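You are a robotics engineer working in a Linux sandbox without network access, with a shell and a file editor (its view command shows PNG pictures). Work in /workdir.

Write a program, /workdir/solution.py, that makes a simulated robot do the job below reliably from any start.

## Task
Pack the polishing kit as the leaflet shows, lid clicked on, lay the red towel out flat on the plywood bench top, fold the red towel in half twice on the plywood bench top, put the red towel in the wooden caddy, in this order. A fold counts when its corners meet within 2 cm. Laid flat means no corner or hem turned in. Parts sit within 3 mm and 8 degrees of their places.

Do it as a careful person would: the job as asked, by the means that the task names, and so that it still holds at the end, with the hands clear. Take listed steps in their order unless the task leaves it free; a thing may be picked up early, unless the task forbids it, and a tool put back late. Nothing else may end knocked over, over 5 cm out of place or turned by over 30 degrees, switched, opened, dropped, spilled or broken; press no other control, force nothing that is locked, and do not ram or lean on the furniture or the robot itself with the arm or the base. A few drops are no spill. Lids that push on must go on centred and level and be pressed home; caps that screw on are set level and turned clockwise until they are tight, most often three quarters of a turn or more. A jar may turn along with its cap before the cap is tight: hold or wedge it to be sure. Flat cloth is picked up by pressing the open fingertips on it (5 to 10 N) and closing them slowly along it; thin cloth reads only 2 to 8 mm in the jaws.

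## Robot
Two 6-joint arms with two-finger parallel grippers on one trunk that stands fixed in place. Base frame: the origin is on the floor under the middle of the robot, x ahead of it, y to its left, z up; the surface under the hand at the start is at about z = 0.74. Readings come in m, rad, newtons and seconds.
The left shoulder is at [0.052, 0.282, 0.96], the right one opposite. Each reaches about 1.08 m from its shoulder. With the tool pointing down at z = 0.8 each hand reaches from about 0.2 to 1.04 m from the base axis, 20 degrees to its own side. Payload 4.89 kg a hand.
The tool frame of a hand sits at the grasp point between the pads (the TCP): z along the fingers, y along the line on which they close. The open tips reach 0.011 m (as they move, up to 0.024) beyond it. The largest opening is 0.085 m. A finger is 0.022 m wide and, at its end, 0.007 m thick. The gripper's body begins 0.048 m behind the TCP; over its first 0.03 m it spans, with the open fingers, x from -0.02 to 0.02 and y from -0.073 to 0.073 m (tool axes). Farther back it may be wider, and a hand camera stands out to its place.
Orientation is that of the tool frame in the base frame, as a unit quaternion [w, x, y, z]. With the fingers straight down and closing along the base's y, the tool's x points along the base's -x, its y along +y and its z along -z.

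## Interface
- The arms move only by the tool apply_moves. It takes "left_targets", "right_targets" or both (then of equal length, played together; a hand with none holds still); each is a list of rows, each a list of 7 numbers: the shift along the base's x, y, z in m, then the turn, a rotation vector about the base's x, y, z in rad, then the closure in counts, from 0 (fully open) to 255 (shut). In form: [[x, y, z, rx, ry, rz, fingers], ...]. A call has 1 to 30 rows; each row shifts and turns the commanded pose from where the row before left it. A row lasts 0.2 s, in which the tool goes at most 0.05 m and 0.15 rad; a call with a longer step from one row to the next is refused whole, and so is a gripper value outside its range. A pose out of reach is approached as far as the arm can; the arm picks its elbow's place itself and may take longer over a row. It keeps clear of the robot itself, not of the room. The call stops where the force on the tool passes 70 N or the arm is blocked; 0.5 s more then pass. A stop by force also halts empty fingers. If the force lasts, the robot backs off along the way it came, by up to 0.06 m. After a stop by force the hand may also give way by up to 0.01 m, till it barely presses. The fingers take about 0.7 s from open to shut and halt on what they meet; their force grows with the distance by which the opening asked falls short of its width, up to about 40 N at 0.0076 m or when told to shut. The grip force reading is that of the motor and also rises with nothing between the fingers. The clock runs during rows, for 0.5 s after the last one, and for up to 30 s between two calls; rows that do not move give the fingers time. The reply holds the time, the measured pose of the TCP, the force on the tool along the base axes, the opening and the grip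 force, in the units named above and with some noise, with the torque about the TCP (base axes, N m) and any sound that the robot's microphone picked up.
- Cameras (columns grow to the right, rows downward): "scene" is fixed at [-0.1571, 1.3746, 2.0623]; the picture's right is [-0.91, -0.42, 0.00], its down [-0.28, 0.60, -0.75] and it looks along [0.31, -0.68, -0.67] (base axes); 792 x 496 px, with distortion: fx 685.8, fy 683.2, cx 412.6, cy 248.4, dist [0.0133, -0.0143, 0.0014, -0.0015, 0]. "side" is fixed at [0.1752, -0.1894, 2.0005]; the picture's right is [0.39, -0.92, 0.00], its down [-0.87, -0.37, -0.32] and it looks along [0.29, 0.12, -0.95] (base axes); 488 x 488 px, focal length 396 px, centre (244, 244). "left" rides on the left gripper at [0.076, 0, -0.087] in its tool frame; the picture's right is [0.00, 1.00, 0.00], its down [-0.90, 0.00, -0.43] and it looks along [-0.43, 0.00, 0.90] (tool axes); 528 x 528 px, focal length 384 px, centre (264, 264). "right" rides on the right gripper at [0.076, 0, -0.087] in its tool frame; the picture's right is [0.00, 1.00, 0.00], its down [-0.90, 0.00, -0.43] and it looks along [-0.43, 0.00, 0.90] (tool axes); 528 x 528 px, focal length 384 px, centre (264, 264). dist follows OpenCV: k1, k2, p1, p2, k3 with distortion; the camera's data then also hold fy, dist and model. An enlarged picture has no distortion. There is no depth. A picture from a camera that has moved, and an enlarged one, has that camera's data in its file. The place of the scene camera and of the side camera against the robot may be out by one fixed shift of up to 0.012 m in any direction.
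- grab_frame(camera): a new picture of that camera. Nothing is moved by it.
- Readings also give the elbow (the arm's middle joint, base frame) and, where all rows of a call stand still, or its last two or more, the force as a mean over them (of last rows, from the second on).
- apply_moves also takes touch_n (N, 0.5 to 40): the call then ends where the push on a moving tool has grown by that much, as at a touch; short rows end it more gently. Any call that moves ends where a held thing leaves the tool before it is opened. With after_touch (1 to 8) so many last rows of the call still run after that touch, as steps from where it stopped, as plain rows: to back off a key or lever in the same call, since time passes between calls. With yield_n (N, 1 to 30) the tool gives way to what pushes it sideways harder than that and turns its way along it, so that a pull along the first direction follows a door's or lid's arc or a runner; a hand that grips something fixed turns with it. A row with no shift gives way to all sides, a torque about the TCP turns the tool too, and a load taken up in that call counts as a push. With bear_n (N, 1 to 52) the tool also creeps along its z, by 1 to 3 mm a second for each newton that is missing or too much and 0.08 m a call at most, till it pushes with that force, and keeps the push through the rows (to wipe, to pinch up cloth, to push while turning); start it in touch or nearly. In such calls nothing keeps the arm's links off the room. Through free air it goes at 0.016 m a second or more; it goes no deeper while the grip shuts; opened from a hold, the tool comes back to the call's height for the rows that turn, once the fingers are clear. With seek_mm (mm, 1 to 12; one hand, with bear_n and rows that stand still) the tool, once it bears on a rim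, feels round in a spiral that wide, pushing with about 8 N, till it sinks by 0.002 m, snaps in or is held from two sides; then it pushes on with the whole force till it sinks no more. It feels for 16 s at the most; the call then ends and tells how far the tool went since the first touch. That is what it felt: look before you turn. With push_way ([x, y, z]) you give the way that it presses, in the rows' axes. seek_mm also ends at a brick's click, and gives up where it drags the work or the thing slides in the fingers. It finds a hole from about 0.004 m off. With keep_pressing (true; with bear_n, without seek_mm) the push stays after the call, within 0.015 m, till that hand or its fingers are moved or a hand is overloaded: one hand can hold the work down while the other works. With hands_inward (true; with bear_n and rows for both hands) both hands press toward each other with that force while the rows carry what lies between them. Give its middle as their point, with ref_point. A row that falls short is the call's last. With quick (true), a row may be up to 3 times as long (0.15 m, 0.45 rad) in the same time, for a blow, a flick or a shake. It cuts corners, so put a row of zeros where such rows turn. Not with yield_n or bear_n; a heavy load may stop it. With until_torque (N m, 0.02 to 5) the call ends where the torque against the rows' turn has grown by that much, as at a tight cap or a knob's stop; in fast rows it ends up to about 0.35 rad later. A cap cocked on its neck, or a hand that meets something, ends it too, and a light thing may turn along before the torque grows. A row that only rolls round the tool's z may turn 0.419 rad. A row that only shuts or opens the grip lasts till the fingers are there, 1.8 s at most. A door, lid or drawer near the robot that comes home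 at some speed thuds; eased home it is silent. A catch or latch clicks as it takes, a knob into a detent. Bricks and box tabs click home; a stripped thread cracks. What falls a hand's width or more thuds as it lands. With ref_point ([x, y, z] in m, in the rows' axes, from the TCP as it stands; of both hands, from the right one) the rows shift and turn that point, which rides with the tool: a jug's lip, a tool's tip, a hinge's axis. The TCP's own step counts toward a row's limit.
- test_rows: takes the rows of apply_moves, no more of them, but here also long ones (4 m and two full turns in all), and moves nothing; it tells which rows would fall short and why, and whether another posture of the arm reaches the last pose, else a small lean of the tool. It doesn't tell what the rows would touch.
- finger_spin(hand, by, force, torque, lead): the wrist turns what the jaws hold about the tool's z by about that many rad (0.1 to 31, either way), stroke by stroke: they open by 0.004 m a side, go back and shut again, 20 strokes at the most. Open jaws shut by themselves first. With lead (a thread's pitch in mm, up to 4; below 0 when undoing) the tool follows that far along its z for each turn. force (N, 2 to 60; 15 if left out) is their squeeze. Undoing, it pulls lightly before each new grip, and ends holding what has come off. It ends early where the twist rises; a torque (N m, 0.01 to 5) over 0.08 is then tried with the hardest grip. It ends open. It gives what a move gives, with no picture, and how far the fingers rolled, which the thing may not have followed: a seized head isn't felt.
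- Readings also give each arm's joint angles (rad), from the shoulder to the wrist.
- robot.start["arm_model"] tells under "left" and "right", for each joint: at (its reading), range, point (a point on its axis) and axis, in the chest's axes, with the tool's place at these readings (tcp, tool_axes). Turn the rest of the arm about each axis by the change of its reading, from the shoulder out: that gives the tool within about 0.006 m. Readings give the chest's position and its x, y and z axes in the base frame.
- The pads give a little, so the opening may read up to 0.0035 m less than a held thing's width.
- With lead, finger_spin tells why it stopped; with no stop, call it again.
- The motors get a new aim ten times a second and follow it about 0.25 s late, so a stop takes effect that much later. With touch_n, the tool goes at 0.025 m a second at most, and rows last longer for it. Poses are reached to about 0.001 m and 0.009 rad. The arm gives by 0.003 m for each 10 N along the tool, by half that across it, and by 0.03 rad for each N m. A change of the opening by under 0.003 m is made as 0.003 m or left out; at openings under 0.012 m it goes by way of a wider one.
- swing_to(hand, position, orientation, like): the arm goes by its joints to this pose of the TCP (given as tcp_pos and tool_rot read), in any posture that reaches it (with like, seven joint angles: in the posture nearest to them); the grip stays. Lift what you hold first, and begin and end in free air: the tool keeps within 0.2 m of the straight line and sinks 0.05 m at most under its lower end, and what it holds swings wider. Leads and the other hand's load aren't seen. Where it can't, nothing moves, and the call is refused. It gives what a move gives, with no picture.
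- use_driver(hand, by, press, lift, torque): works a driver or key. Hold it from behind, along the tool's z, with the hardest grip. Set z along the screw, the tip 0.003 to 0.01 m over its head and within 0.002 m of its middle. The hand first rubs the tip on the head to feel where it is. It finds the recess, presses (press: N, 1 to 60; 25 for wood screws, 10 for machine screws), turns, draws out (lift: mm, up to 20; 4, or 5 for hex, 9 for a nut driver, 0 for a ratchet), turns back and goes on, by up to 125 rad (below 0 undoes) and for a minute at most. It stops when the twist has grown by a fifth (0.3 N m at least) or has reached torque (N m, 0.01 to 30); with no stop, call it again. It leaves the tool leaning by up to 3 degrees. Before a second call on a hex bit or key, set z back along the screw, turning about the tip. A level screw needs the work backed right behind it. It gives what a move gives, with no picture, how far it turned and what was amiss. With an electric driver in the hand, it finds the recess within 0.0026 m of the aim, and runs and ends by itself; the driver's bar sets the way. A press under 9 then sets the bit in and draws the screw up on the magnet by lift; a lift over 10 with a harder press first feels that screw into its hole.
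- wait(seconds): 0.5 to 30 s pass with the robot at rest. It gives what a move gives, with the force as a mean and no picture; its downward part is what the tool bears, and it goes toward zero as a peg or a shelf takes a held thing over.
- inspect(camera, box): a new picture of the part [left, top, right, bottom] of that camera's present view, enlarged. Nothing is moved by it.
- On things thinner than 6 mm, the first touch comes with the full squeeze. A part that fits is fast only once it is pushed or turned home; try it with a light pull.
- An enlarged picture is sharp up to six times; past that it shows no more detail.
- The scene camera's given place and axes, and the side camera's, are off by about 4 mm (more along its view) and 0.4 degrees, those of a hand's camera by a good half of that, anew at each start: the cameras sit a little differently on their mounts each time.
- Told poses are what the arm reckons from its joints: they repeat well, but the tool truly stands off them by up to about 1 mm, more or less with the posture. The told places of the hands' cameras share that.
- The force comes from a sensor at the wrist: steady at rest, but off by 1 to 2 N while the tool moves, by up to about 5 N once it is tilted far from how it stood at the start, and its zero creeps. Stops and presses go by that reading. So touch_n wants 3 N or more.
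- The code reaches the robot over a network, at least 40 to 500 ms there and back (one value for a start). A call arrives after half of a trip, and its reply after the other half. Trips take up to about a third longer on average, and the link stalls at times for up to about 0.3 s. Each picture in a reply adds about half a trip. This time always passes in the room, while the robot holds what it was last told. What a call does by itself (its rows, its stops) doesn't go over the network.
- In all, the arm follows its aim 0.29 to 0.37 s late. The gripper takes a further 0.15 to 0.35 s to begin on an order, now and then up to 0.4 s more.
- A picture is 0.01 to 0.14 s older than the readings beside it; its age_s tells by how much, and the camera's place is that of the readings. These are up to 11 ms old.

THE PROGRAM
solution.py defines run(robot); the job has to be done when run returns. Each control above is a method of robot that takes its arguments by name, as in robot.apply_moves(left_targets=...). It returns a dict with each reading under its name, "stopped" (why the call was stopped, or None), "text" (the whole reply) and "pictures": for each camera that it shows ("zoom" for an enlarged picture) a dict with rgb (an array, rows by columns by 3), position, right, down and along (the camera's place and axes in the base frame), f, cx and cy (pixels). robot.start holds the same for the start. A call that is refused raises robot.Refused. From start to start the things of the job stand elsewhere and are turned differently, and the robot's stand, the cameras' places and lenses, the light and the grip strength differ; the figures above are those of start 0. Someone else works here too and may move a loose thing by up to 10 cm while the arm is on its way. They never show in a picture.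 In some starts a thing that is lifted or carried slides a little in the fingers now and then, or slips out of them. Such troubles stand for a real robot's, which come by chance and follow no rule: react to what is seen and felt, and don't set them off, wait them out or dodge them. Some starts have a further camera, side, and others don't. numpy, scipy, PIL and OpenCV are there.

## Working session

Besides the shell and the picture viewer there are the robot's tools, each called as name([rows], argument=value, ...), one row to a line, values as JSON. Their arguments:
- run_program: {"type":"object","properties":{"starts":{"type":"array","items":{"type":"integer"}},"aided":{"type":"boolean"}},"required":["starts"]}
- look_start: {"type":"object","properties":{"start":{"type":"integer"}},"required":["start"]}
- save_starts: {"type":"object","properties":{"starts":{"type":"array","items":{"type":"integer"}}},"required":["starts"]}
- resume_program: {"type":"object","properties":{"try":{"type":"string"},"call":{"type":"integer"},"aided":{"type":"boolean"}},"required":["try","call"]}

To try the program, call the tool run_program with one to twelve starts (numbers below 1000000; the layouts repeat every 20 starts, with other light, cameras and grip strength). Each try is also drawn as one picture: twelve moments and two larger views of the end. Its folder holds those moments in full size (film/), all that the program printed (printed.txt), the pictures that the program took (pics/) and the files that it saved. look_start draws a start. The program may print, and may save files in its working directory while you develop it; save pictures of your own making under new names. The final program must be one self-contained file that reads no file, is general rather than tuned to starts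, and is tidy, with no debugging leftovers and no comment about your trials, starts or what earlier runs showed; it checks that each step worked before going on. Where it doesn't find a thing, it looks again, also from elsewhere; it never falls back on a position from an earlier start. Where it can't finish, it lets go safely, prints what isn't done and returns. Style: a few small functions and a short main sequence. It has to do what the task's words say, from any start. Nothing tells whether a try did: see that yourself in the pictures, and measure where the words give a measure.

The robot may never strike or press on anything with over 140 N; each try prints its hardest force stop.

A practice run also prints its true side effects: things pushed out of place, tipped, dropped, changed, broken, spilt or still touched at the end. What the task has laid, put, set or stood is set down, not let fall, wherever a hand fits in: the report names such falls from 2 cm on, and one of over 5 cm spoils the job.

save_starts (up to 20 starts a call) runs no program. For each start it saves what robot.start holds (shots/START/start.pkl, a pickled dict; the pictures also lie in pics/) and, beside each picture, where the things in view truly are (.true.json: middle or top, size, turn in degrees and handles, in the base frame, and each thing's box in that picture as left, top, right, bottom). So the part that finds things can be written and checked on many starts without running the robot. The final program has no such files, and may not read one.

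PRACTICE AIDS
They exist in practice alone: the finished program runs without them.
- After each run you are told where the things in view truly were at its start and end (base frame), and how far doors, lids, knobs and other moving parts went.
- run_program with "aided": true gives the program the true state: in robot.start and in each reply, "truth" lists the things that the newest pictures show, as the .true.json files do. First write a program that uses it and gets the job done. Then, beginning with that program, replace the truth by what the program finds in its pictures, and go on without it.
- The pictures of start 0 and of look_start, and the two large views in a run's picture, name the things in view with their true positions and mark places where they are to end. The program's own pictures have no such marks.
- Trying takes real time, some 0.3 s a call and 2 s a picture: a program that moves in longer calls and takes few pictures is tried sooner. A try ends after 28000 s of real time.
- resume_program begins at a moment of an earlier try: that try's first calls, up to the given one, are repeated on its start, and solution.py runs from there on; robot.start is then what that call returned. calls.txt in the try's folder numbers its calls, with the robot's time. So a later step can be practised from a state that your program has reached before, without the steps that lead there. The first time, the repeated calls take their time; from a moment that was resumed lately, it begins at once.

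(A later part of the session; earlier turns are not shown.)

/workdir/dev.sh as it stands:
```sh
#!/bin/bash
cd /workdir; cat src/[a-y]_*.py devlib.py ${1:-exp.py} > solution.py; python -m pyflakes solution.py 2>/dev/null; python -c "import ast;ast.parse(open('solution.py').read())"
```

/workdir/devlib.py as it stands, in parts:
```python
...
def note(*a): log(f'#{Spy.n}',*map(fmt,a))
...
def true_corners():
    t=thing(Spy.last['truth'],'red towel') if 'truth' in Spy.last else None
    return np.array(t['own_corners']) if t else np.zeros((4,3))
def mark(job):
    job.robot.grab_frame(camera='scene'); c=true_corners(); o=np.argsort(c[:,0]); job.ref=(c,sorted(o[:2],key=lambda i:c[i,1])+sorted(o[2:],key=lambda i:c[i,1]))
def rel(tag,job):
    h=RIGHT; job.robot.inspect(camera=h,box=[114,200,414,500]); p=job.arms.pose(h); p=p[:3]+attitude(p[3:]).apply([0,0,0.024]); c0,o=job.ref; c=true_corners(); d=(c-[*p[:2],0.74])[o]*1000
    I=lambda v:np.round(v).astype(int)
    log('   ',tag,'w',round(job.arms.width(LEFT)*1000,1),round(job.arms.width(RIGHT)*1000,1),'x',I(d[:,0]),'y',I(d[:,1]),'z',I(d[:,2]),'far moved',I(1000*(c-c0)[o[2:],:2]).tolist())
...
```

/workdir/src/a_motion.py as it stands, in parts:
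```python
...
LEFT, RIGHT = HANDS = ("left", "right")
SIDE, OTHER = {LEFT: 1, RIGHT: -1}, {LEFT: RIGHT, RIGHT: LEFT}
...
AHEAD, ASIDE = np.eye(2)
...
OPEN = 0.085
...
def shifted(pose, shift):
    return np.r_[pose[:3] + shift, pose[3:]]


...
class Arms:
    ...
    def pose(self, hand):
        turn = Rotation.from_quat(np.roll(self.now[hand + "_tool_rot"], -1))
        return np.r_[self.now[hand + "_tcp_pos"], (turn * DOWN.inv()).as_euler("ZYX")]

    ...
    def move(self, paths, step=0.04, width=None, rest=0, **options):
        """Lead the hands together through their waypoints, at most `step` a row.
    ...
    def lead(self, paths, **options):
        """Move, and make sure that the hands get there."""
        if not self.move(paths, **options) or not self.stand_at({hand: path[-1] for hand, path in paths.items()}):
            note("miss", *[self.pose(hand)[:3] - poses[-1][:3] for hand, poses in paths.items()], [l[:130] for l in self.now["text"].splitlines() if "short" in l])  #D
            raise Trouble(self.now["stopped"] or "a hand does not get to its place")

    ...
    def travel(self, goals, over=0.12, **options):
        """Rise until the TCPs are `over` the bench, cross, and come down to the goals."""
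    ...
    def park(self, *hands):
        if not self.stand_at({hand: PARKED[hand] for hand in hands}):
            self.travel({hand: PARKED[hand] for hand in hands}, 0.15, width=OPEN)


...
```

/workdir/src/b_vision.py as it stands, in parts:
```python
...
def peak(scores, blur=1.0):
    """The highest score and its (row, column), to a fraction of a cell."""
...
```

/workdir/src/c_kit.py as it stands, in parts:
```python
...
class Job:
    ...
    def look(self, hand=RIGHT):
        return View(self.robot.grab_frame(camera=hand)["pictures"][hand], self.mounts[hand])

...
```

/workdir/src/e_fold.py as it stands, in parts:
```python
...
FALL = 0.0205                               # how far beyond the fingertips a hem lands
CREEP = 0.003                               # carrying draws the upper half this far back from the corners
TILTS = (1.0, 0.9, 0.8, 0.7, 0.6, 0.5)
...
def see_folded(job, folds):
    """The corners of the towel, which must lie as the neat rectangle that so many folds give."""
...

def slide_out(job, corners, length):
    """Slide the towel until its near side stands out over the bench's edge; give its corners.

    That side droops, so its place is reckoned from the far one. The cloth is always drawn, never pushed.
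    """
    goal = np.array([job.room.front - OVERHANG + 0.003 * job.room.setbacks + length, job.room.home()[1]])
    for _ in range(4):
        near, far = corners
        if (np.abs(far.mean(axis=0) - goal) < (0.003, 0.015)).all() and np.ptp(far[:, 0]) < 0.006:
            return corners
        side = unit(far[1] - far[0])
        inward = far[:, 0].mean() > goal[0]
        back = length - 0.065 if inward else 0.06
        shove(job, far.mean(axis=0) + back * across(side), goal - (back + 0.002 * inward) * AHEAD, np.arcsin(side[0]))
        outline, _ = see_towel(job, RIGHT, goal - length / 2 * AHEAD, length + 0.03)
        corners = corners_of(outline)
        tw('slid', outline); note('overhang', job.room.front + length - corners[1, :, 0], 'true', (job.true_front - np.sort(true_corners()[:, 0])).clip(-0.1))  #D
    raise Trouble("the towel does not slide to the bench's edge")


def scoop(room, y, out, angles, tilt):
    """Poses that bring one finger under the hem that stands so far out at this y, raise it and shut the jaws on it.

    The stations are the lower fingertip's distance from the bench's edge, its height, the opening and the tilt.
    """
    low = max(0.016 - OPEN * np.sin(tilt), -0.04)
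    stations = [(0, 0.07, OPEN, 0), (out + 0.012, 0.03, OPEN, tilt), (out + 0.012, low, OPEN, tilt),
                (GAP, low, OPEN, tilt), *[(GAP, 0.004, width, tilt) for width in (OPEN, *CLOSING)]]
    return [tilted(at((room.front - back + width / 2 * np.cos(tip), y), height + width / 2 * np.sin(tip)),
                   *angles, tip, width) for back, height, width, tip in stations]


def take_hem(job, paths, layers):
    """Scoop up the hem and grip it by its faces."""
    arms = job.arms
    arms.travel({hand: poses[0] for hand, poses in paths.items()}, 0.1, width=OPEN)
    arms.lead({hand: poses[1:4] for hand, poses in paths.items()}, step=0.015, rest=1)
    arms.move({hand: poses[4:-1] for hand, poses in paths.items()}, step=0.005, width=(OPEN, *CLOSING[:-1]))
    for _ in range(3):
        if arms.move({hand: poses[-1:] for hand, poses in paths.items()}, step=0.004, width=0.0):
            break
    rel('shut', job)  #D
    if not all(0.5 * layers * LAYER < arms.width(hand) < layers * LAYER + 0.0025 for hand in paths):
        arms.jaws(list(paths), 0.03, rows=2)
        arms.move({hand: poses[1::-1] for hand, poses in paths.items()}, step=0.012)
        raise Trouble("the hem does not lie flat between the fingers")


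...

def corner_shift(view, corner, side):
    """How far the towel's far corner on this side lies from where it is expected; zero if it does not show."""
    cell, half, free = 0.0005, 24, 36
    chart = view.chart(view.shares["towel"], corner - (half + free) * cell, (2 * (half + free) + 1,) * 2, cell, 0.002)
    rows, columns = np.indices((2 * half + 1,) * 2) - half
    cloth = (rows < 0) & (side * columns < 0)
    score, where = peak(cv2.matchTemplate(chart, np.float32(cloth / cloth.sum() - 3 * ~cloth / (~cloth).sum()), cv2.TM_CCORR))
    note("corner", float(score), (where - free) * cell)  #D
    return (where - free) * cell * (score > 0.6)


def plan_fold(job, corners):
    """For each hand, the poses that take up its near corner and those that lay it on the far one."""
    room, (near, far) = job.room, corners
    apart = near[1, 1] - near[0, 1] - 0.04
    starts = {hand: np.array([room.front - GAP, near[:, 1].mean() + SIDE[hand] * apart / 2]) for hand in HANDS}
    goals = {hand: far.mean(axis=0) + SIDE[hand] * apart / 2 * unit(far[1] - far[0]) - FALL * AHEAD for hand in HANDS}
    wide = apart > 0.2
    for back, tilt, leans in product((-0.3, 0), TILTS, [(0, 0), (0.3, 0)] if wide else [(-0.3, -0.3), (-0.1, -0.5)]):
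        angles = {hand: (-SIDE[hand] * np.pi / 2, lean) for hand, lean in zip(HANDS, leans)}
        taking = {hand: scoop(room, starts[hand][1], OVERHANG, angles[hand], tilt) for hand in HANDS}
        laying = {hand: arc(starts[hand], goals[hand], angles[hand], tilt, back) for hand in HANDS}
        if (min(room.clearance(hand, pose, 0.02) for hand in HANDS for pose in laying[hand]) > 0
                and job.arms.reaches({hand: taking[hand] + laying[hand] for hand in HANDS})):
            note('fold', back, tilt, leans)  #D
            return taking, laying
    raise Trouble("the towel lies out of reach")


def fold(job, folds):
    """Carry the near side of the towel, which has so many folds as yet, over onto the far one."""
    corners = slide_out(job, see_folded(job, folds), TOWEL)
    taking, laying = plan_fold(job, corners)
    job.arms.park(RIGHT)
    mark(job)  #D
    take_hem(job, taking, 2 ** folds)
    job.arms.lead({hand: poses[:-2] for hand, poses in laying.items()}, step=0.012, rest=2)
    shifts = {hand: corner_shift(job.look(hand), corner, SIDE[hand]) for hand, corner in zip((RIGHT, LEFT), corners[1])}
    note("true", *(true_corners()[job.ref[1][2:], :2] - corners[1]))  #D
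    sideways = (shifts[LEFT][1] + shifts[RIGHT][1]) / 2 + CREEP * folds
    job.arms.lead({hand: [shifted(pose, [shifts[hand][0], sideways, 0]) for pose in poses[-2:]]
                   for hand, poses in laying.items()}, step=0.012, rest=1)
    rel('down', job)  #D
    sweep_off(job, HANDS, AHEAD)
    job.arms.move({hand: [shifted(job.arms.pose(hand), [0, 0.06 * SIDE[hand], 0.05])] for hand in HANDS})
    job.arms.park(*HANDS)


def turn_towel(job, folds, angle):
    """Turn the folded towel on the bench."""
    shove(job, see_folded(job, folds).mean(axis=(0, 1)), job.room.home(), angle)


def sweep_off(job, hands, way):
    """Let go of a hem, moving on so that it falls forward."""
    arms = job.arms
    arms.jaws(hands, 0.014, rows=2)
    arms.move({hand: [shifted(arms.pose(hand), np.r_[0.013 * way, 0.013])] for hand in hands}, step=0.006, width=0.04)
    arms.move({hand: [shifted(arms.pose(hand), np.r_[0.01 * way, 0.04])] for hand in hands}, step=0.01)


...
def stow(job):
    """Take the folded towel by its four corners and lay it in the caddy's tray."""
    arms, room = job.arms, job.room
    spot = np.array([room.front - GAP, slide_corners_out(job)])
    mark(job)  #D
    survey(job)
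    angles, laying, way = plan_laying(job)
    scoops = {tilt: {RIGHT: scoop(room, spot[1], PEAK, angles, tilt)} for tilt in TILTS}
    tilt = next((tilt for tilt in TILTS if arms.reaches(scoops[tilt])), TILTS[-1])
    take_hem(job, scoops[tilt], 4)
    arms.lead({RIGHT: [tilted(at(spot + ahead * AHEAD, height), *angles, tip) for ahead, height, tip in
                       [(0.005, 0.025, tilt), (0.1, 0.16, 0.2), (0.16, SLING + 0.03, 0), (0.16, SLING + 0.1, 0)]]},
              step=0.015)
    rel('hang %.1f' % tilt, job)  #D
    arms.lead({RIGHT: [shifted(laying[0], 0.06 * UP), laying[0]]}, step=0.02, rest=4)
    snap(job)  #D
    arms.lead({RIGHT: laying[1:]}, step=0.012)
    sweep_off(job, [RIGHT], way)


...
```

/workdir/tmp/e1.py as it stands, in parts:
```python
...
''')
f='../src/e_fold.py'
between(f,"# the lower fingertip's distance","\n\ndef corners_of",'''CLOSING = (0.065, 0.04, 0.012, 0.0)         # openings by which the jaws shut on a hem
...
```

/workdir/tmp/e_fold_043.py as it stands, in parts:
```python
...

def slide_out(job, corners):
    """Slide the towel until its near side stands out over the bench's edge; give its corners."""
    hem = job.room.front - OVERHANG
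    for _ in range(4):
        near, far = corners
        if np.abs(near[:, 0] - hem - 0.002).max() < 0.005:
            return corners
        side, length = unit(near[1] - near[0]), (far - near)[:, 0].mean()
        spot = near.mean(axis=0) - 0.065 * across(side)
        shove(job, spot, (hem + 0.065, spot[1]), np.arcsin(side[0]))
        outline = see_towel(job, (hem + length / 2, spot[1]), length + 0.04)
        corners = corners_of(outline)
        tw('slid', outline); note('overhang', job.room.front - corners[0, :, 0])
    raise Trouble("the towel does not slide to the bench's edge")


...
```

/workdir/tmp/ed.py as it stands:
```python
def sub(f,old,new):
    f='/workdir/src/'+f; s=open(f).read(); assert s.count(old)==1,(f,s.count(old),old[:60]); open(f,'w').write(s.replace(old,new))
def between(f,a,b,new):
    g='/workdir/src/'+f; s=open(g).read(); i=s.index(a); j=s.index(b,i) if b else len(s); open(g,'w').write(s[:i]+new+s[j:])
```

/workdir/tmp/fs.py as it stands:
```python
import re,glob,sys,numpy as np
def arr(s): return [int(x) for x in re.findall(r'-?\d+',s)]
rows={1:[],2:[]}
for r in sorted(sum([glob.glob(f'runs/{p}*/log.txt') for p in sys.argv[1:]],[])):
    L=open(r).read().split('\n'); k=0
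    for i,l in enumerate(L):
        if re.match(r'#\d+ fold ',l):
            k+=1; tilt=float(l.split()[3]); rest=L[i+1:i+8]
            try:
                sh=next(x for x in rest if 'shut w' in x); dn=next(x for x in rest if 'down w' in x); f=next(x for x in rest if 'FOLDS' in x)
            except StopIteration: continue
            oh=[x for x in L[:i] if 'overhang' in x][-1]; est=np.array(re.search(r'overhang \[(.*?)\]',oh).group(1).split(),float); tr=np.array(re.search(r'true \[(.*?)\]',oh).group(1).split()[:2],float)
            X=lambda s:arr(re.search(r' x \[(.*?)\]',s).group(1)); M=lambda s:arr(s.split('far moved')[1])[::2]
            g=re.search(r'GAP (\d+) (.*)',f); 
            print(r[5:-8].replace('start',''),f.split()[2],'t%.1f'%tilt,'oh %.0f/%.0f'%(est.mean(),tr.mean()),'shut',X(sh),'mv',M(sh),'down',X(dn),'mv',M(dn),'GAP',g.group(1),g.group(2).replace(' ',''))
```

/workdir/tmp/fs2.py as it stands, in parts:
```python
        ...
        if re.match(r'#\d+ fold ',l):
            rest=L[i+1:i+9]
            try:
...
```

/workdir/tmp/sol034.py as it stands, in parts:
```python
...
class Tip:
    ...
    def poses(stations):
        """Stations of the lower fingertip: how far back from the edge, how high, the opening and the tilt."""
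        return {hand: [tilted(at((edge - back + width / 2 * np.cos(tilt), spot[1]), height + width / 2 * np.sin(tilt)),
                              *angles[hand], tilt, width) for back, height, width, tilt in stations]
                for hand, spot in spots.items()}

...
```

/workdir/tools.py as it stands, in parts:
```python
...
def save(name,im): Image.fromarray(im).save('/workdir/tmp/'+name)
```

```bash
cd /workdir && cat > tmp/ends.py <<'E'
import sys,glob
from PIL import Image,ImageDraw
rs=sorted(sum([glob.glob(f'/workdir/runs/{p}*') for p in sys.argv[1:]],[])); sz=380; cols=4
W=Image.new('RGB',(cols*sz,sz*((len(rs)+cols-1)//cols)))
for i,r in enumerate(rs):
    im=Image.open(sorted(glob.glob(r+'/pics/*_right.png'))[-1]).convert('RGB').crop((64,0,464,400)).resize((sz,sz),Image.LANCZOS)
    ImageDraw.Draw(im).text((3,3),r[14:],fill=(0,255,255)); W.paste(im,((i%cols)*sz,(i//cols)*sz))
W.save('/workdir/tmp/sheet.png')
E
python tmp/ends.py 074; cd tmp; cat > e2.py <<'E'
from ed import *
f='../src/e_fold.py'
between(f,'def corner_shift(','def plan_fold(','''def sight_corners(job, corners, ahead):
    """For each hand, the towel's near (-1) or far (1) corner as its camera shows it, or else as it is expected."""
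    cell, half, free, seen = 0.0005, 24, 36, {}
    rows, columns = np.indices((2 * half + 1,) * 2) - half
    for hand, corner in zip((RIGHT, LEFT), corners):
        view, cloth = job.look(hand), (ahead * rows < 0) & (SIDE[hand] * columns < 0)
        chart = view.chart(view.shares["towel"], corner - (half + free) * cell, (2 * (half + free) + 1,) * 2, cell)
        weights = np.float32(cloth / cloth.sum() - 3 * ~cloth / (~cloth).sum())
        score, where = peak(cv2.matchTemplate(chart, weights, cv2.TM_CCORR))
        note("corner" if ahead > 0 else "near", float(score), (where - free) * cell)  #D
        seen[hand] = corner + (where - free) * cell * (score > 0.6)
    return seen


''')
between(f,'def fold(job','def turn_towel(','''def fold(job, folds):
    """Carry the near side of the towel, which has so many folds as yet, over onto the far one."""
    arms, corners = job.arms, slide_out(job, see_folded(job, folds))
    taking, laying = plan_fold(job, corners)
    arms.park(RIGHT)
    mark(job)  #D
    arms.travel({hand: poses[0] for hand, poses in taking.items()}, 0.1, width=OPEN, rest=2)
    near = sight_corners(job, corners[0], -1)
    take_hem(job, taking, 2 ** folds)
    arms.lead({hand: poses[:-2] for hand, poses in laying.items()}, step=0.012, rest=2)
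    far = sight_corners(job, corners[1], 1)
    note("true", *(true_corners()[job.ref[1][2:], :2] - corners[1]))  #D
    free = [LEFT] if folds else HANDS       # on the right, the first fold leaves no corners
    aside = np.mean([far[hand][1] - near[hand][1] - (laying[hand][-1] - laying[hand][0])[1] for hand in free])
    shifts = {hand: np.array([far[hand][0] - expected[0], aside]) + CREEP * folds
              for hand, expected in zip((RIGHT, LEFT), corners[1])}
    arms.lead({hand: [shifted(pose, np.r_[shifts[hand], 0]) for pose in poses[-2:]] for hand, poses in laying.items()},
              step=0.012, rest=1)
    rel('down', job)  #D
    sweep_off(job, HANDS, AHEAD)
    arms.move({hand: [shifted(arms.pose(hand), [0, 0.06 * SIDE[hand], 0.05])] for hand in HANDS})
    arms.park(*HANDS)


''')
sub(f,'''    arms.travel({hand: poses[0] for hand, poses in paths.items()}, 0.1, width=OPEN)
    arms.lead({hand: poses[1:4]''','''    arms.lead({hand: poses[1:4]''')
sub(f,'"""Scoop up the hem and grip it by its faces."""','"""From over the hem, scoop it up and grip it by its faces."""')
sub(f,'''    take_hem(job, scoops[tilt], 4)''','''    arms.travel({RIGHT: scoops[tilt][RIGHT][0]}, 0.1, width=OPEN)
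    take_hem(job, scoops[tilt], 4)''')
sub(f,'def slide_out(job, corners, length):','def slide_out(job, corners):')
s=open(f).read(); a=s.index('def slide_out('); b=s.index('def scoop(')
s=s[:a]+s[a:b].replace('length','TOWEL')+s[b:]; open(f,'w').write(s)
sub(f,'CREEP = 0.003 ','CREEP = 0.004 ')
E
python e2.py; cd ..; sed -i 's/rest=L\[i+1:i+9\]/rest=L[i+1:i+11]/' tmp/fs2.py; sed -i 's/rest=L\[i+1:i+8\]/rest=L[i+1:i+11]/' tmp/fs.py; ./dev.sh
```

```text
(no output)
```

View /workdir/tmp/sheet.png

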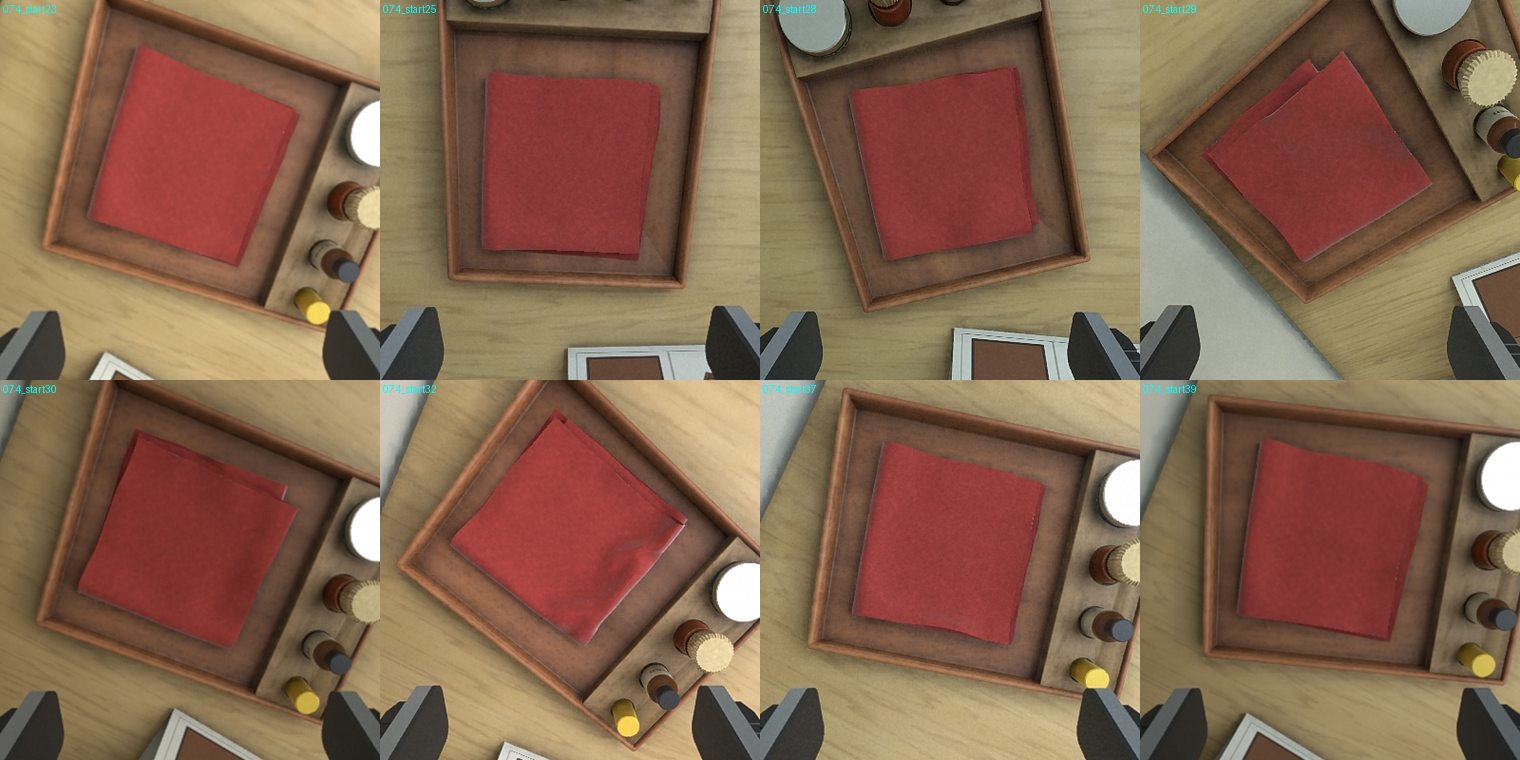

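run_program(starts=[20,21,22,24,26,27,31,33,34,35,36,38], aided=true)

```text
start 20: the program ran to its end; ended at 655 s after 302 calls; force stops 0; side effects: none; picture: runs/075_start20/film.png
truly, at the start (base frame, m): wooden caddy middle [0.595, -0.324, 0.755], turned -96.0 degrees; wax tin middle [0.707, -0.134, 0.755], turned -45.0 degrees; round waxing brush middle [0.563, -0.15, 0.776], turned -95.0 degrees; phial of polish middle [0.395, -0.145, 0.776], turned -18.0 degrees; carnauba stick middle [0.437, -0.082, 0.765], turned 133.0 degrees; tin lid middle [0.604, -0.01, 0.745], turned 83.0 degrees; red towel middle [0.523, 0.196, 0.744], its own corners [[0.484, 0.167, 0.742], [0.386, 0.011, 0.741], [0.522, 0.238, 0.742], [0.672, 0.373, 0.741]], 68% lying open; plywood bench top top [0.69, 0.015, 0.74], turned -90.0 degrees; wooden caddy top [0.559, -0.32, 0.745], turned -96.0 degrees; leaflet middle [0.907, -0.102, 0.873], turned -88.0 degrees
truly, at the end (base frame, m): wooden caddy middle [0.595, -0.324, 0.755], turned -96.0 degrees; wax tin middle [0.715, -0.26, 0.767], turned -46.0 degrees; round waxing brush middle [0.707, -0.323, 0.788], turned -73.0 degrees; phial of polish middle [0.701, -0.378, 0.788], turned 51.0 degrees; carnauba stick middle [0.696, -0.425, 0.777], turned -147.0 degrees; tin lid middle [0.715, -0.26, 0.779], turned 83.0 degrees; red towel middle [0.551, -0.317, 0.749], its own corners [[0.642, -0.256, 0.75], [0.634, -0.247, 0.748], [0.639, -0.248, 0.746], [0.633, -0.25, 0.753]], 26% lying open; plywood bench top top [0.69, 0.015, 0.74], turned -90.0 degrees; wooden caddy top [0.558, -0.32, 0.745], turned -96.0 degrees
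spreads 4 slides 3 gaps 1:7 1:8 2:18 2:17 2:17 Y:12

start 21: the program ran to its end; ended at 668 s after 292 calls; force stops 0; side effects: none; picture: runs/075_start21/film.png
truly, at the start (base frame, m): wooden caddy middle [0.749, -0.358, 0.755], turned -2.0 degrees; wax tin middle [0.777, -0.127, 0.755], turned -88.0 degrees; round waxing brush middle [0.739, -0.043, 0.776], turned 24.0 degrees; phial of polish middle [0.56, -0.261, 0.776], turned -47.0 degrees; carnauba stick middle [0.521, -0.15, 0.765], turned 50.0 degrees; tin lid middle [0.668, -0.132, 0.745], turned -139.0 degrees; red towel middle [0.634, 0.195, 0.744], its own corners [[0.594, 0.166, 0.742], [0.493, 0.013, 0.741], [0.634, 0.237, 0.742], [0.787, 0.369, 0.741]], 68% lying open; plywood bench top top [0.79, -0.035, 0.74], turned -90.0 degrees; wooden caddy top [0.748, -0.395, 0.745], turned -2.0 degrees
truly, at the end (base frame, m): wooden caddy middle [0.748, -0.358, 0.755], turned -1.0 degrees; wax tin middle [0.674, -0.244, 0.767], turned -64.0 degrees; round waxing brush middle [0.737, -0.245, 0.788], turned 24.0 degrees; phial of polish middle [0.791, -0.247, 0.788], turned -47.0 degrees; carnauba stick middle [0.839, -0.248, 0.777], turned 51.0 degrees; tin lid middle [0.674, -0.244, 0.779], turned 178.0 degrees; red towel middle [0.746, -0.403, 0.749], its own corners [[0.68, -0.317, 0.75], [0.669, -0.324, 0.748], [0.672, -0.321, 0.746], [0.678, -0.321, 0.751]], 26% lying open; plywood bench top top [0.79, -0.035, 0.74], turned -90.0 degrees; wooden caddy top [0.747, -0.395, 0.745], turned -1.0 degrees
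spreads 4 slides 3 gaps 1:3 1:4 2:14 2:14 2:13 Y:13

start 22: the program ran to its end; ended at 648 s after 306 calls; force stops 0; side effects: none; picture: runs/075_start22/film.png
truly, at the start (base frame, m): wooden caddy middle [0.619, -0.336, 0.755], turned 6.0 degrees; wax tin middle [0.819, 0.041, 0.755], turned 124.0 degrees; round waxing brush middle [0.794, -0.154, 0.776], turned 0.0 degrees; phial of polish middle [0.518, -0.114, 0.776], turned -86.0 degrees; carnauba stick middle [0.698, 0.013, 0.765], turned -165.0 degrees; tin lid middle [0.837, -0.061, 0.745], turned -80.0 degrees; red towel middle [0.689, 0.226, 0.744], its own corners [[0.65, 0.197, 0.742], [0.552, 0.041, 0.741], [0.688, 0.268, 0.742], [0.838, 0.403, 0.741]], 68% lying open; plywood bench top top [0.79, 0.015, 0.74], turned -90.0 degrees; wooden caddy top [0.623, -0.373, 0.745], turned 6.0 degrees
truly, at the end (base frame, m): wooden caddy middle [0.614, -0.337, 0.755], turned 4.0 degrees; wax tin middle [0.53, -0.23, 0.767], turned 127.0 degrees; round waxing brush middle [0.592, -0.226, 0.788], turned -1.0 degrees; phial of polish middle [0.647, -0.221, 0.788], turned -82.0 degrees; carnauba stick middle [0.695, -0.218, 0.777], turned -165.0 degrees; tin lid middle [0.53, -0.23, 0.779], turned -92.0 degrees; red towel middle [0.614, -0.383, 0.75], its own corners [[0.538, -0.458, 0.751], [0.542, -0.466, 0.748], [0.539, -0.471, 0.746], [0.544, -0.457, 0.754]], 26% lying open; plywood bench top top [0.79, 0.015, 0.74], turned -90.0 degrees; wooden caddy top [0.616, -0.373, 0.745], turned 4.0 degrees
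spreads 6 slides 2 gaps 1:5 1:5 2:8 2:7 2:8 Y:14

start 24: the program ran to its end; ended at 684 s after 311 calls; force stops 0; side effects: none; picture: runs/075_start24/film.png
truly, at the start (base frame, m): wooden caddy middle [0.716, -0.373, 0.755], turned -19.0 degrees; wax tin middle [0.83, 0.025, 0.755], turned 1.0 degrees; round waxing brush middle [0.836, -0.128, 0.776], turned 125.0 degrees; phial of polish middle [0.553, -0.058, 0.776], turned 73.0 degrees; carnauba stick middle [0.531, -0.13, 0.765], turned -7.0 degrees; tin lid middle [0.749, -0.127, 0.745], turned -69.0 degrees; red towel middle [0.682, 0.221, 0.744], its own corners [[0.639, 0.197, 0.742], [0.52, 0.057, 0.741], [0.687, 0.262, 0.742], [0.854, 0.375, 0.741]], 68% lying open; plywood bench top top [0.84, 0.015, 0.74], turned -90.0 degrees; wooden caddy top [0.704, -0.408, 0.745], turned -19.0 degrees
truly, at the end (base frame, m): wooden caddy middle [0.715, -0.373, 0.755], turned -19.0 degrees; wax tin middle [0.679, -0.242, 0.767], turned 1.0 degrees; round waxing brush middle [0.738, -0.263, 0.788], turned 124.0 degrees; phial of polish middle [0.79, -0.28, 0.788], turned 62.0 degrees; carnauba stick middle [0.836, -0.296, 0.777], turned -23.0 degrees; tin lid middle [0.679, -0.242, 0.779], turned -69.0 degrees; red towel middle [0.697, -0.412, 0.75], its own corners [[0.6, -0.454, 0.751], [0.597, -0.457, 0.748], [0.594, -0.46, 0.746], [0.605, -0.455, 0.754]], 26% lying open; plywood bench top top [0.84, 0.015, 0.74], turned -90.0 degrees; wooden caddy top [0.703, -0.408, 0.745], turned -19.0 degrees
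#124 Trying again: the wax stick slipped out
spreads 4 slides 4 gaps 1:2 1:3 2:4 2:3 2:4 Y:12

start 26: the program ran to its end; ended at 643 s after 297 calls; force stops 0; side effects: none; picture: runs/075_start26/film.png
truly, at the start (base frame, m): wooden caddy middle [0.752, -0.422, 0.755], turned 88.0 degrees; wax tin middle [0.884, -0.216, 0.755], turned -97.0 degrees; round waxing brush middle [0.691, -0.214, 0.776], turned 116.0 degrees; phial of polish middle [0.752, -0.241, 0.776], turned -125.0 degrees; carnauba stick middle [0.701, -0.108, 0.765], turned 82.0 degrees; tin lid middle [0.851, -0.098, 0.745], turned 179.0 degrees; red towel middle [0.776, 0.108, 0.744], its own corners [[0.745, 0.07, 0.742], [0.684, -0.102, 0.745], [0.766, 0.148, 0.742], [0.882, 0.313, 0.741]], 68% lying open; plywood bench top top [0.89, -0.085, 0.74], turned -90.0 degrees; wooden caddy top [0.789, -0.424, 0.745], turned 88.0 degrees
truly, at the end (base frame, m): wooden caddy middle [0.752, -0.422, 0.755], turned 87.0 degrees; wax tin middle [0.638, -0.494, 0.767], turned -96.0 degrees; round waxing brush middle [0.64, -0.431, 0.788], turned -176.0 degrees; phial of polish middle [0.642, -0.377, 0.788], turned -56.0 degrees; carnauba stick middle [0.644, -0.329, 0.777], turned 162.0 degrees; tin lid middle [0.638, -0.494, 0.779], turned -180.0 degrees; red towel middle [0.788, -0.434, 0.75], its own corners [[0.704, -0.503, 0.749], [0.705, -0.505, 0.748], [0.704, -0.506, 0.746], [0.71, -0.5, 0.751]], 26% lying open; plywood bench top top [0.89, -0.085, 0.74], turned -90.0 degrees; wooden caddy top [0.789, -0.424, 0.745], turned 87.0 degrees
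spreads 5 slides 3 gaps 1:2 1:2 2:6 2:5 2:6 Y:8

start 27: the program ran to its end; ended at 686 s after 291 calls; force stops 0; side effects: none; picture: runs/075_start27/film.png
truly, at the start (base frame, m): wooden caddy middle [0.691, -0.268, 0.755], turned -91.0 degrees; wax tin middle [0.771, -0.012, 0.755], turned 172.0 degrees; round waxing brush middle [0.864, -0.079, 0.776], turned -67.0 degrees; phial of polish middle [0.599, -0.038, 0.776], turned 176.0 degrees; carnauba stick middle [0.666, -0.062, 0.765], turned 42.0 degrees; tin lid middle [0.766, -0.098, 0.745], turned 88.0 degrees; red towel middle [0.695, 0.205, 0.744], its own corners [[0.653, 0.179, 0.742], [0.539, 0.035, 0.741], [0.698, 0.246, 0.742], [0.861, 0.365, 0.741]], 68% lying open; plywood bench top top [0.84, 0.015, 0.74], turned -90.0 degrees; wooden caddy top [0.654, -0.268, 0.745], turned -91.0 degrees
truly, at the end (base frame, m): wooden caddy middle [0.689, -0.267, 0.755], turned -91.0 degrees; wax tin middle [0.803, -0.192, 0.767], turned 138.0 degrees; round waxing brush middle [0.801, -0.255, 0.788], turned -148.0 degrees; phial of polish middle [0.8, -0.31, 0.788], turned 95.0 degrees; carnauba stick middle [0.8, -0.358, 0.777], turned -39.0 degrees; tin lid middle [0.803, -0.192, 0.779], turned -168.0 degrees; red towel middle [0.655, -0.268, 0.751], its own corners [[0.728, -0.339, 0.753], [0.733, -0.348, 0.748], [0.739, -0.348, 0.746], [0.728, -0.337, 0.754]], 26% lying open; plywood bench top top [0.84, 0.015, 0.74], turned -90.0 degrees; wooden caddy top [0.652, -0.267, 0.745], turned -91.0 degrees
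spreads 4 slides 3 gaps 1:5 1:5 2:7 2:8 2:7 Y:15

start 31: the program ran to its end; ended at 710 s after 306 calls; force stops 0; side effects: none; picture: runs/075_start31/film.png
truly, at the start (base frame, m): wooden caddy middle [0.684, -0.364, 0.755], turned -31.0 degrees; wax tin middle [0.761, -0.022, 0.755], turned -90.0 degrees; round waxing brush middle [0.59, -0.05, 0.776], turned 129.0 degrees; phial of polish middle [0.5, -0.086, 0.776], turned -31.0 degrees; carnauba stick middle [0.521, -0.033, 0.765], turned -73.0 degrees; tin lid middle [0.789, -0.107, 0.745], turned 138.0 degrees; red towel middle [0.668, 0.239, 0.744], its own corners [[0.622, 0.222, 0.742], [0.485, 0.099, 0.741], [0.678, 0.28, 0.742], [0.859, 0.37, 0.741]], 68% lying open; plywood bench top top [0.79, 0.015, 0.74], turned -90.0 degrees; wooden caddy top [0.665, -0.396, 0.745], turned -31.0 degrees
truly, at the end (base frame, m): wooden caddy middle [0.684, -0.363, 0.755], turned -31.0 degrees; wax tin middle [0.676, -0.227, 0.767], turned -78.0 degrees; round waxing brush middle [0.729, -0.26, 0.788], turned 103.0 degrees; phial of polish middle [0.776, -0.288, 0.788], turned -91.0 degrees; carnauba stick middle [0.818, -0.312, 0.777], turned -96.0 degrees; tin lid middle [0.676, -0.227, 0.779], turned 138.0 degrees; red towel middle [0.658, -0.397, 0.75], its own corners [[0.551, -0.423, 0.749], [0.554, -0.425, 0.748], [0.553, -0.425, 0.746], [0.557, -0.423, 0.751]], 26% lying open; plywood bench top top [0.79, 0.015, 0.74], turned -90.0 degrees; wooden caddy top [0.665, -0.395, 0.745], turned -31.0 degrees
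spreads 5 slides 3 gaps 1:3 1:4 2:8 2:8 2:8 Y:6

start 33: the program ran to its end; ended at 577 s after 283 calls; force stops 0; side effects: none; picture: runs/075_start33/film.png
truly, at the start (base frame, m): wooden caddy middle [0.678, -0.313, 0.755], turned -90.0 degrees; wax tin middle [0.824, -0.116, 0.755], turned -46.0 degrees; round waxing brush middle [0.561, -0.14, 0.776], turned -112.0 degrees; phial of polish middle [0.627, -0.086, 0.776], turned 107.0 degrees; carnauba stick middle [0.667, -0.155, 0.765], turned 68.0 degrees; tin lid middle [0.721, -0.086, 0.745], turned 87.0 degrees; red towel middle [0.69, 0.194, 0.744], its own corners [[0.659, 0.155, 0.742], [0.603, -0.02, 0.741], [0.678, 0.234, 0.742], [0.789, 0.402, 0.741]], 68% lying open; plywood bench top top [0.84, -0.035, 0.74], turned -90.0 degrees; wooden caddy top [0.641, -0.313, 0.745], turned -90.0 degrees; leaflet middle [0.997, -0.235, 0.873], turned -97.0 degrees
truly, at the end (base frame, m): wooden caddy middle [0.677, -0.313, 0.755], turned -90.0 degrees; wax tin middle [0.789, -0.235, 0.767], turned -46.0 degrees; round waxing brush middle [0.789, -0.298, 0.788], turned 145.0 degrees; phial of polish middle [0.789, -0.353, 0.788], turned 27.0 degrees; carnauba stick middle [0.789, -0.401, 0.777], turned 57.0 degrees; tin lid middle [0.789, -0.235, 0.779], turned 87.0 degrees; red towel middle [0.641, -0.316, 0.75], its own corners [[0.709, -0.393, 0.751], [0.719, -0.389, 0.748], [0.723, -0.392, 0.746], [0.714, -0.39, 0.753]], 26% lying open; plywood bench top top [0.84, -0.035, 0.74], turned -90.0 degrees; wooden caddy top [0.64, -0.313, 0.745], turned -90.0 degrees
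spreads 4 slides 2 gaps 1:8 1:9 2:10 2:9 2:9 Y:14

start 34: the program ran to its end; ended at 603 s after 309 calls; force stops 0; side effects: none; picture: runs/075_start34/film.png
truly, at the start (base frame, m): wooden caddy middle [0.575, -0.339, 0.755], turned -116.0 degrees; wax tin middle [0.695, -0.104, 0.755], turned 71.0 degrees; round waxing brush middle [0.612, 0.009, 0.776], turned -165.0 degrees; phial of polish middle [0.433, -0.056, 0.776], turned 111.0 degrees; carnauba stick middle [0.387, 0.111, 0.765], turned 179.0 degrees; tin lid middle [0.568, -0.09, 0.745], turned -49.0 degrees; red towel middle [0.577, 0.262, 0.744], its own corners [[0.532, 0.242, 0.742], [0.403, 0.112, 0.741], [0.586, 0.303, 0.742], [0.761, 0.402, 0.741]], 68% lying open; plywood bench top top [0.69, 0.015, 0.74], turned -90.0 degrees; wooden caddy top [0.542, -0.323, 0.745], turned -116.0 degrees; leaflet middle [0.893, -0.034, 0.873], turned -91.0 degrees
truly, at the end (base frame, m): wooden caddy middle [0.575, -0.339, 0.755], turned -116.0 degrees; wax tin middle [0.709, -0.32, 0.767], turned 71.0 degrees; round waxing brush middle [0.681, -0.377, 0.788], turned -109.0 degrees; phial of polish middle [0.657, -0.426, 0.788], turned -4.0 degrees; carnauba stick middle [0.635, -0.468, 0.777], turned -119.0 degrees; tin lid middle [0.709, -0.32, 0.779], turned -45.0 degrees; red towel middle [0.538, -0.319, 0.75], its own corners [[0.644, -0.294, 0.749], [0.641, -0.291, 0.748], [0.644, -0.29, 0.746], [0.638, -0.285, 0.751]], 26% lying open; plywood bench top top [0.69, 0.015, 0.74], turned -90.0 degrees; wooden caddy top [0.541, -0.323, 0.745], turned -116.0 degrees
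spreads 4 slides 3 gaps 1:4 1:5 2:9 2:8 2:8 Y:10

start 35: the program ran to its end; ended at 625 s after 297 calls; force stops 0; side effects: none; picture: runs/075_start35/film.png
truly, at the start (base frame, m): wooden caddy middle [0.723, -0.358, 0.755], turned -103.0 degrees; wax tin middle [0.846, -0.157, 0.755], turned 164.0 degrees; round waxing brush middle [0.76, -0.032, 0.776], turned 125.0 degrees; phial of polish middle [0.642, -0.089, 0.776], turned 41.0 degrees; carnauba stick middle [0.584, -0.157, 0.765], turned 52.0 degrees; tin lid middle [0.749, -0.114, 0.745], turned -14.0 degrees; red towel middle [0.735, 0.186, 0.744], its own corners [[0.7, 0.151, 0.742], [0.624, -0.017, 0.741], [0.728, 0.227, 0.742], [0.857, 0.381, 0.741]], 68% lying open; plywood bench top top [0.84, -0.035, 0.74], turned -90.0 degrees; wooden caddy top [0.687, -0.35, 0.745], turned -103.0 degrees
truly, at the end (base frame, m): wooden caddy middle [0.723, -0.358, 0.755], turned -103.0 degrees; wax tin middle [0.851, -0.309, 0.767], turned 163.0 degrees; round waxing brush middle [0.836, -0.371, 0.788], turned -167.0 degrees; phial of polish middle [0.823, -0.424, 0.788], turned 110.0 degrees; carnauba stick middle [0.812, -0.47, 0.777], turned -17.0 degrees; tin lid middle [0.851, -0.309, 0.779], turned -60.0 degrees; red towel middle [0.687, -0.345, 0.748], its own corners [[0.783, -0.289, 0.749], [0.781, -0.293, 0.748], [0.782, -0.293, 0.746], [0.777, -0.289, 0.754]], 26% lying open; plywood bench top top [0.84, -0.035, 0.74], turned -90.0 degrees; wooden caddy top [0.687, -0.35, 0.745], turned -103.0 degrees
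spreads 6 slides 2 gaps 1:4 1:4 2:8 2:8 2:8 Y:6

start 36: the program ran to its end; ended at 581 s after 303 calls; force stops 0; side effects: none; picture: runs/075_start36/film.png
truly, at the start (base frame, m): wooden caddy middle [0.582, -0.327, 0.755], turned -122.0 degrees; wax tin middle [0.688, -0.065, 0.755], turned -87.0 degrees; round waxing brush middle [0.526, -0.062, 0.776], turned 159.0 degrees; phial of polish middle [0.644, 0.077, 0.776], turned 157.0 degrees; carnauba stick middle [0.375, -0.044, 0.765], turned -132.0 degrees; tin lid middle [0.604, -0.084, 0.745], turned 119.0 degrees; red towel middle [0.553, 0.244, 0.744], its own corners [[0.521, 0.206, 0.742], [0.461, 0.032, 0.741], [0.542, 0.284, 0.742], [0.657, 0.45, 0.741]], 68% lying open; plywood bench top top [0.69, 0.015, 0.74], turned -90.0 degrees; wooden caddy top [0.551, -0.308, 0.745], turned -122.0 degrees
truly, at the end (base frame, m): wooden caddy middle [0.583, -0.327, 0.755], turned -122.0 degrees; wax tin middle [0.719, -0.322, 0.767], turned -87.0 degrees; round waxing brush middle [0.684, -0.376, 0.788], turned -155.0 degrees; phial of polish middle [0.655, -0.423, 0.788], turned -145.0 degrees; carnauba stick middle [0.63, -0.462, 0.777], turned -74.0 degrees; tin lid middle [0.719, -0.322, 0.779], turned 119.0 degrees; red towel middle [0.555, -0.299, 0.75], its own corners [[0.663, -0.285, 0.749], [0.662, -0.281, 0.747], [0.663, -0.284, 0.746], [0.658, -0.281, 0.751]], 26% lying open; plywood bench top top [0.69, 0.015, 0.74], turned -90.0 degrees; wooden caddy top [0.552, -0.308, 0.745], turned -122.0 degrees
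spreads 4 slides 3 gaps 1:4 1:4 2:9 2:9 2:9 Y:6

start 38: the program ran to its end; ended at 636 s after 307 calls; force stops 1, the hardest at 79 N; side effects: none; picture: runs/075_start38/film.png
truly, at the start (base frame, m): wooden caddy middle [0.805, -0.442, 0.755], turned 3.0 degrees; wax tin middle [0.924, -0.166, 0.755], turned 14.0 degrees; round waxing brush middle [0.576, 0.003, 0.777], turned 155.0 degrees; phial of polish middle [0.798, -0.087, 0.776], turned -38.0 degrees; carnauba stick middle [0.703, -0.176, 0.765], turned 173.0 degrees; tin lid middle [0.823, -0.211, 0.745], turned -101.0 degrees; red towel middle [0.753, 0.157, 0.744], its own corners [[0.71, 0.135, 0.742], [0.585, -0.003, 0.741], [0.759, 0.199, 0.742], [0.929, 0.307, 0.741]], 67% lying open; plywood bench top top [0.89, -0.085, 0.74], turned -90.0 degrees; wooden caddy top [0.808, -0.479, 0.745], turned 3.0 degrees
truly, at the end (base frame, m): wooden caddy middle [0.806, -0.442, 0.755], turned 3.0 degrees; wax tin middle [0.723, -0.335, 0.767], turned 15.0 degrees; round waxing brush middle [0.786, -0.331, 0.788], turned 156.0 degrees; phial of polish middle [0.841, -0.328, 0.788], turned -38.0 degrees; carnauba stick middle [0.888, -0.325, 0.777], turned 173.0 degrees; tin lid middle [0.723, -0.335, 0.779], turned -68.0 degrees; red towel middle [0.805, -0.488, 0.749], its own corners [[0.725, -0.402, 0.747], [0.728, -0.421, 0.748], [0.729, -0.419, 0.746], [0.726, -0.409, 0.751]], 27% lying open; plywood bench top top [0.89, -0.085, 0.74], turned -90.0 degrees; wooden caddy top [0.808, -0.479, 0.745], turned 3.0 degrees
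#60 Trying again: the brush is not where it was
spreads 6 slides 3 gaps 1:3 1:3 2:20 2:20 2:20 Y:19
```

```bash
cd /workdir; python tmp/fs2.py 075 | sed -n '14,30p'; python tmp/fs.py 075 | grep " 2 t"; for s in 38 20; do grep -A7 "fold -0.3.*-0.3\|fold .*-0.5" runs/075_start$s/log.txt | cut -c1-150; done; grep -h " near " runs/075*/log.txt | awk '{printf "%s %s %s|", $3,$4,$5} NR%4==0{print ""}'; grep -h " ! " runs/075_start38/log.txt | cut -c1-150; python tmp/ends.py 075
```

```text
fold 2
075_20 t0.6 seenR  -6  -3 seenL  -2  -4 | mv shut x -5 y -5 down x -4 y -2 | err y  -8 x  -4 gap 18
075_21 t0.7 seenR  -4  15 seenL -10   3 | mv shut x-11 y  4 down x-14 y 10 | err y -10 x   9 gap 14
075_22 t0.7 seenR  -5  -3 seenL  -5   2 | mv shut x -6 y -2 down x -6 y  2 | err y  -4 x   6 gap 8
075_24 t1.0 seenR   1   1 seenL   2   7 | mv shut x -2 y  0 down x  4 y -1 | err y   2 x   2 gap 4
075_26 t1.0 seenR   2   1 seenL   0   6 | mv shut x -2 y  0 down x  2 y  0 | err y  -2 x   4 gap 6
075_27 t1.0 seenR   4   3 seenL  -0   1 | mv shut x -1 y -2 down x -2 y  2 | err y  -4 x  -6 gap 7
075_31 t0.7 seenR  -1   4 seenL  -0   7 | mv shut x -4 y  2 down x -4 y  2 | err y   0 x   8 gap 8
075_33 t1.0 seenR   0  -2 seenL  -3  -2 | mv shut x -4 y -4 down x -2 y -2 | err y  -4 x   2 gap 10
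075_34 t0.6 seenR  -4   0 seenL  -1   3 | mv shut x -6 y  0 down x -2 y -1 | err y  -1 x  -4 gap 9
075_35 t1.0 seenR  -0  10 seenL   1   4 | mv shut x -2 y  0 down x  0 y  0 | err y   3 x   6 gap 8
075_36 t0.5 seenR  -4   9 seenL  -5   5 | mv shut x -7 y -1 down x -7 y  2 | err y  -4 x   6 gap 9
075_38 t1.0 seenR -14   5 seenL -10   7 | mv shut x-14 y -2 down x-14 y -1 | err y   4 x  -1 gap 20
075_20 2 t0.6 oh 20/18 shut [-11, -11, 309, 305] mv [-5, -5] down [12, 11, 24, 20] mv [-4, -4] GAP 18 [[11,-10],[-4,0],[6,-4]]
075_21 2 t0.7 oh 22/20 shut [-13, -13, 301, 299] mv [-11, -11] down [1, 0, 11, 9] mv [-14, -14] GAP 14 [[-2,3],[9,-7],[7,-4]]
075_22 2 t0.7 oh 20/14 shut [-12, -12, 307, 307] mv [-6, -6] down [7, 6, 19, 19] mv [-6, -6] GAP 8 [[0,-3],[7,-4],[4,-2]]
075_24 2 t1.0 oh 21/17 shut [-13, -12, 311, 311] mv [-1, -2] down [8, 7, 24, 24] mv [5, 4] GAP 4 [[0,-1],[4,0],[1,2]]
075_26 2 t1.0 oh 20/19 shut [-15, -16, 309, 310] mv [-1, -2] down [3, 3, 17, 19] mv [2, 2] GAP 6 [[-2,0],[4,1],[2,0]]
075_27 2 t1.0 oh 18/12 shut [-7, -9, 318, 317] mv [-1, -1] down [3, 3, 20, 18] mv [-2, -3] GAP 7 [[2,-5],[-5,-6],[-5,-2]]
075_31 2 t0.7 oh 19/15 shut [-9, -9, 311, 310] mv [-4, -5] down [6, 7, 19, 18] mv [-3, -4] GAP 8 [[0,2],[8,3],[7,0]]
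075_33 2 t1.0 oh 19/16 shut [-12, -12, 310, 312] mv [-4, -3] down [3, 2, 19, 21] mv [-2, -1] GAP 10 [[-1,-5],[2,-10],[0,-3]]
075_34 2 t0.6 oh 19/18 shut [-10, -10, 307, 308] mv [-5, -6] down [8, 7, 20, 21] mv [-2, -3] GAP 9 [[7,-4],[-2,-1],[2,2]]
075_35 2 t1.0 oh 18/16 shut [-13, -13, 311, 311] mv [-3, -2] down [6, 6, 20, 19] mv [0, 0] GAP 8 [[-1,4],[6,6],[4,6]]
075_36 2 t0.5 oh 19/14 shut [-6, -7, 308, 307] mv [-7, -7] down [6, 5, 18, 17] mv [-7, -7] GAP 9 [[-1,4],[7,-1],[5,2]]
075_38 2 t1.0 oh 21/12 shut [-19, -20, 301, 301] mv [-14, -14] down [13, 14, 23, 22] mv [-14, -15] GAP 20 [[-20,-5],[-20,-1],[-2,-1]]
#248 fold -0.300 1.000 (-0.3, -0.3)
#252 near 0.897 [-0.6 -3. ]
#253 near 0.908 [1.5 8.8]
#255 ! apply_moves stopped in row 9 (left hand): the force on the tool passed its limit at 79 N (the readings are from after the stop); the commanded 
    shut w 2.3 2.3 x [-19 -20 301 301] y [139 142 120 123] z [19 21  1  2] far moved [[-14, -1], [-14, -2]]
#260 corner 0.697 [-14.1   4.6]
#261 corner 0.913 [-10.2   7.2]
#261 true [ -7.3 157.8] [-12.3   5.5]
#241 fold -0.300 0.600 (-0.3, -0.3)
#245 near 0.812 [-3.3  2.6]
#246 near 0.857 [-1.4  4.9]
    shut w 4.5 4.5 x [-11 -11 309 305] y [131 139 126 127] z [22 18  1  3] far moved [[-5, -5], [-5, -5]]
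#253 corner 0.827 [-6.5 -2.7]
#254 corner 0.915 [-1.8 -3.6]
#254 true [ -0.9 158.1] [-6.9  0.3]
    down w 2.9 2.9 x [12 11 24 20] y [132 140 144 144] z [33 31  1  4] far moved [[-4, -2], [-4, -3]]
0.881 [-6.8 -4.8]|0.907 [-2.1 3.2]|0.812 [-3.3 2.6]|0.857 [-1.4 4.9]|
0.869 [-1.6 -4.3]|0.880 [3.5 2.6]|0.835 [-4.3 -4.3]|0.822 [-0.3 0.6]|
0.904 [ -2.5|0.913 [-3.1 6.6]|0.853 [-2.9 -1.9]|0.885 [-3.2 7.3]|
0.890 [-7.1 -6.2]|0.901 [-1.2 7.7]|0.847 [-3. -0.8]|0.882 [-0.4 7.5]|
0.873 [-2.7 -5.8]|0.866 [0.3 8.1]|0.901 [-1.1 -2.5]|0.873 [0.2 8.3]|
0.884 [-3.4 -6.7]|0.879 [-6.1 4.7]|0.865 [-1. -2.3]|0.829 [-3.5 5.3]|
0.908 [-2.7 -8.1]|0.905 [2. 7.1]|0.891 [-2.6 1.3]|0.909 [-1. 6.6]|
0.894 [-3.6 -8.4]|0.906 [-4.6 4.5]|0.815 [-4.1 0.6]|0.861 [-2.2 3.2]|
0.907 [-4.2 -8.|0.898 [-2.8 3.5]|0.845 [-0.2 -0.2]|0.840 [-0.3 6.6]|
0.877 [-1.6 -5.9]|0.903 [-2.5 2.6]|0.888 [-0.9 -1.5]|0.910 [-1.8 2.7]|
0.900 [-3.2 -9.1]|0.902 [-7.5 6.|0.855 [-0.6 -1.3]|0.883 [-5.2 6.8]|
0.902 [-4.4 -6.4]|0.912 [-0. 9.5]|0.897 [-0.6 -3.|0.908 [1.5 8.8]|
#50 ! apply_moves stopped in row 16 (right hand): the force on the tool changed by as much as was asked; the commanded pose now lies on the row's line
#237 ! apply_moves stopped in row 3 (right hand): the held thing left the tool; the commanded pose is now the measured one []
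#255 ! apply_moves stopped in row 9 (left hand): the force on the tool passed its limit at 79 N (the readings are from after the stop); the commanded 
```

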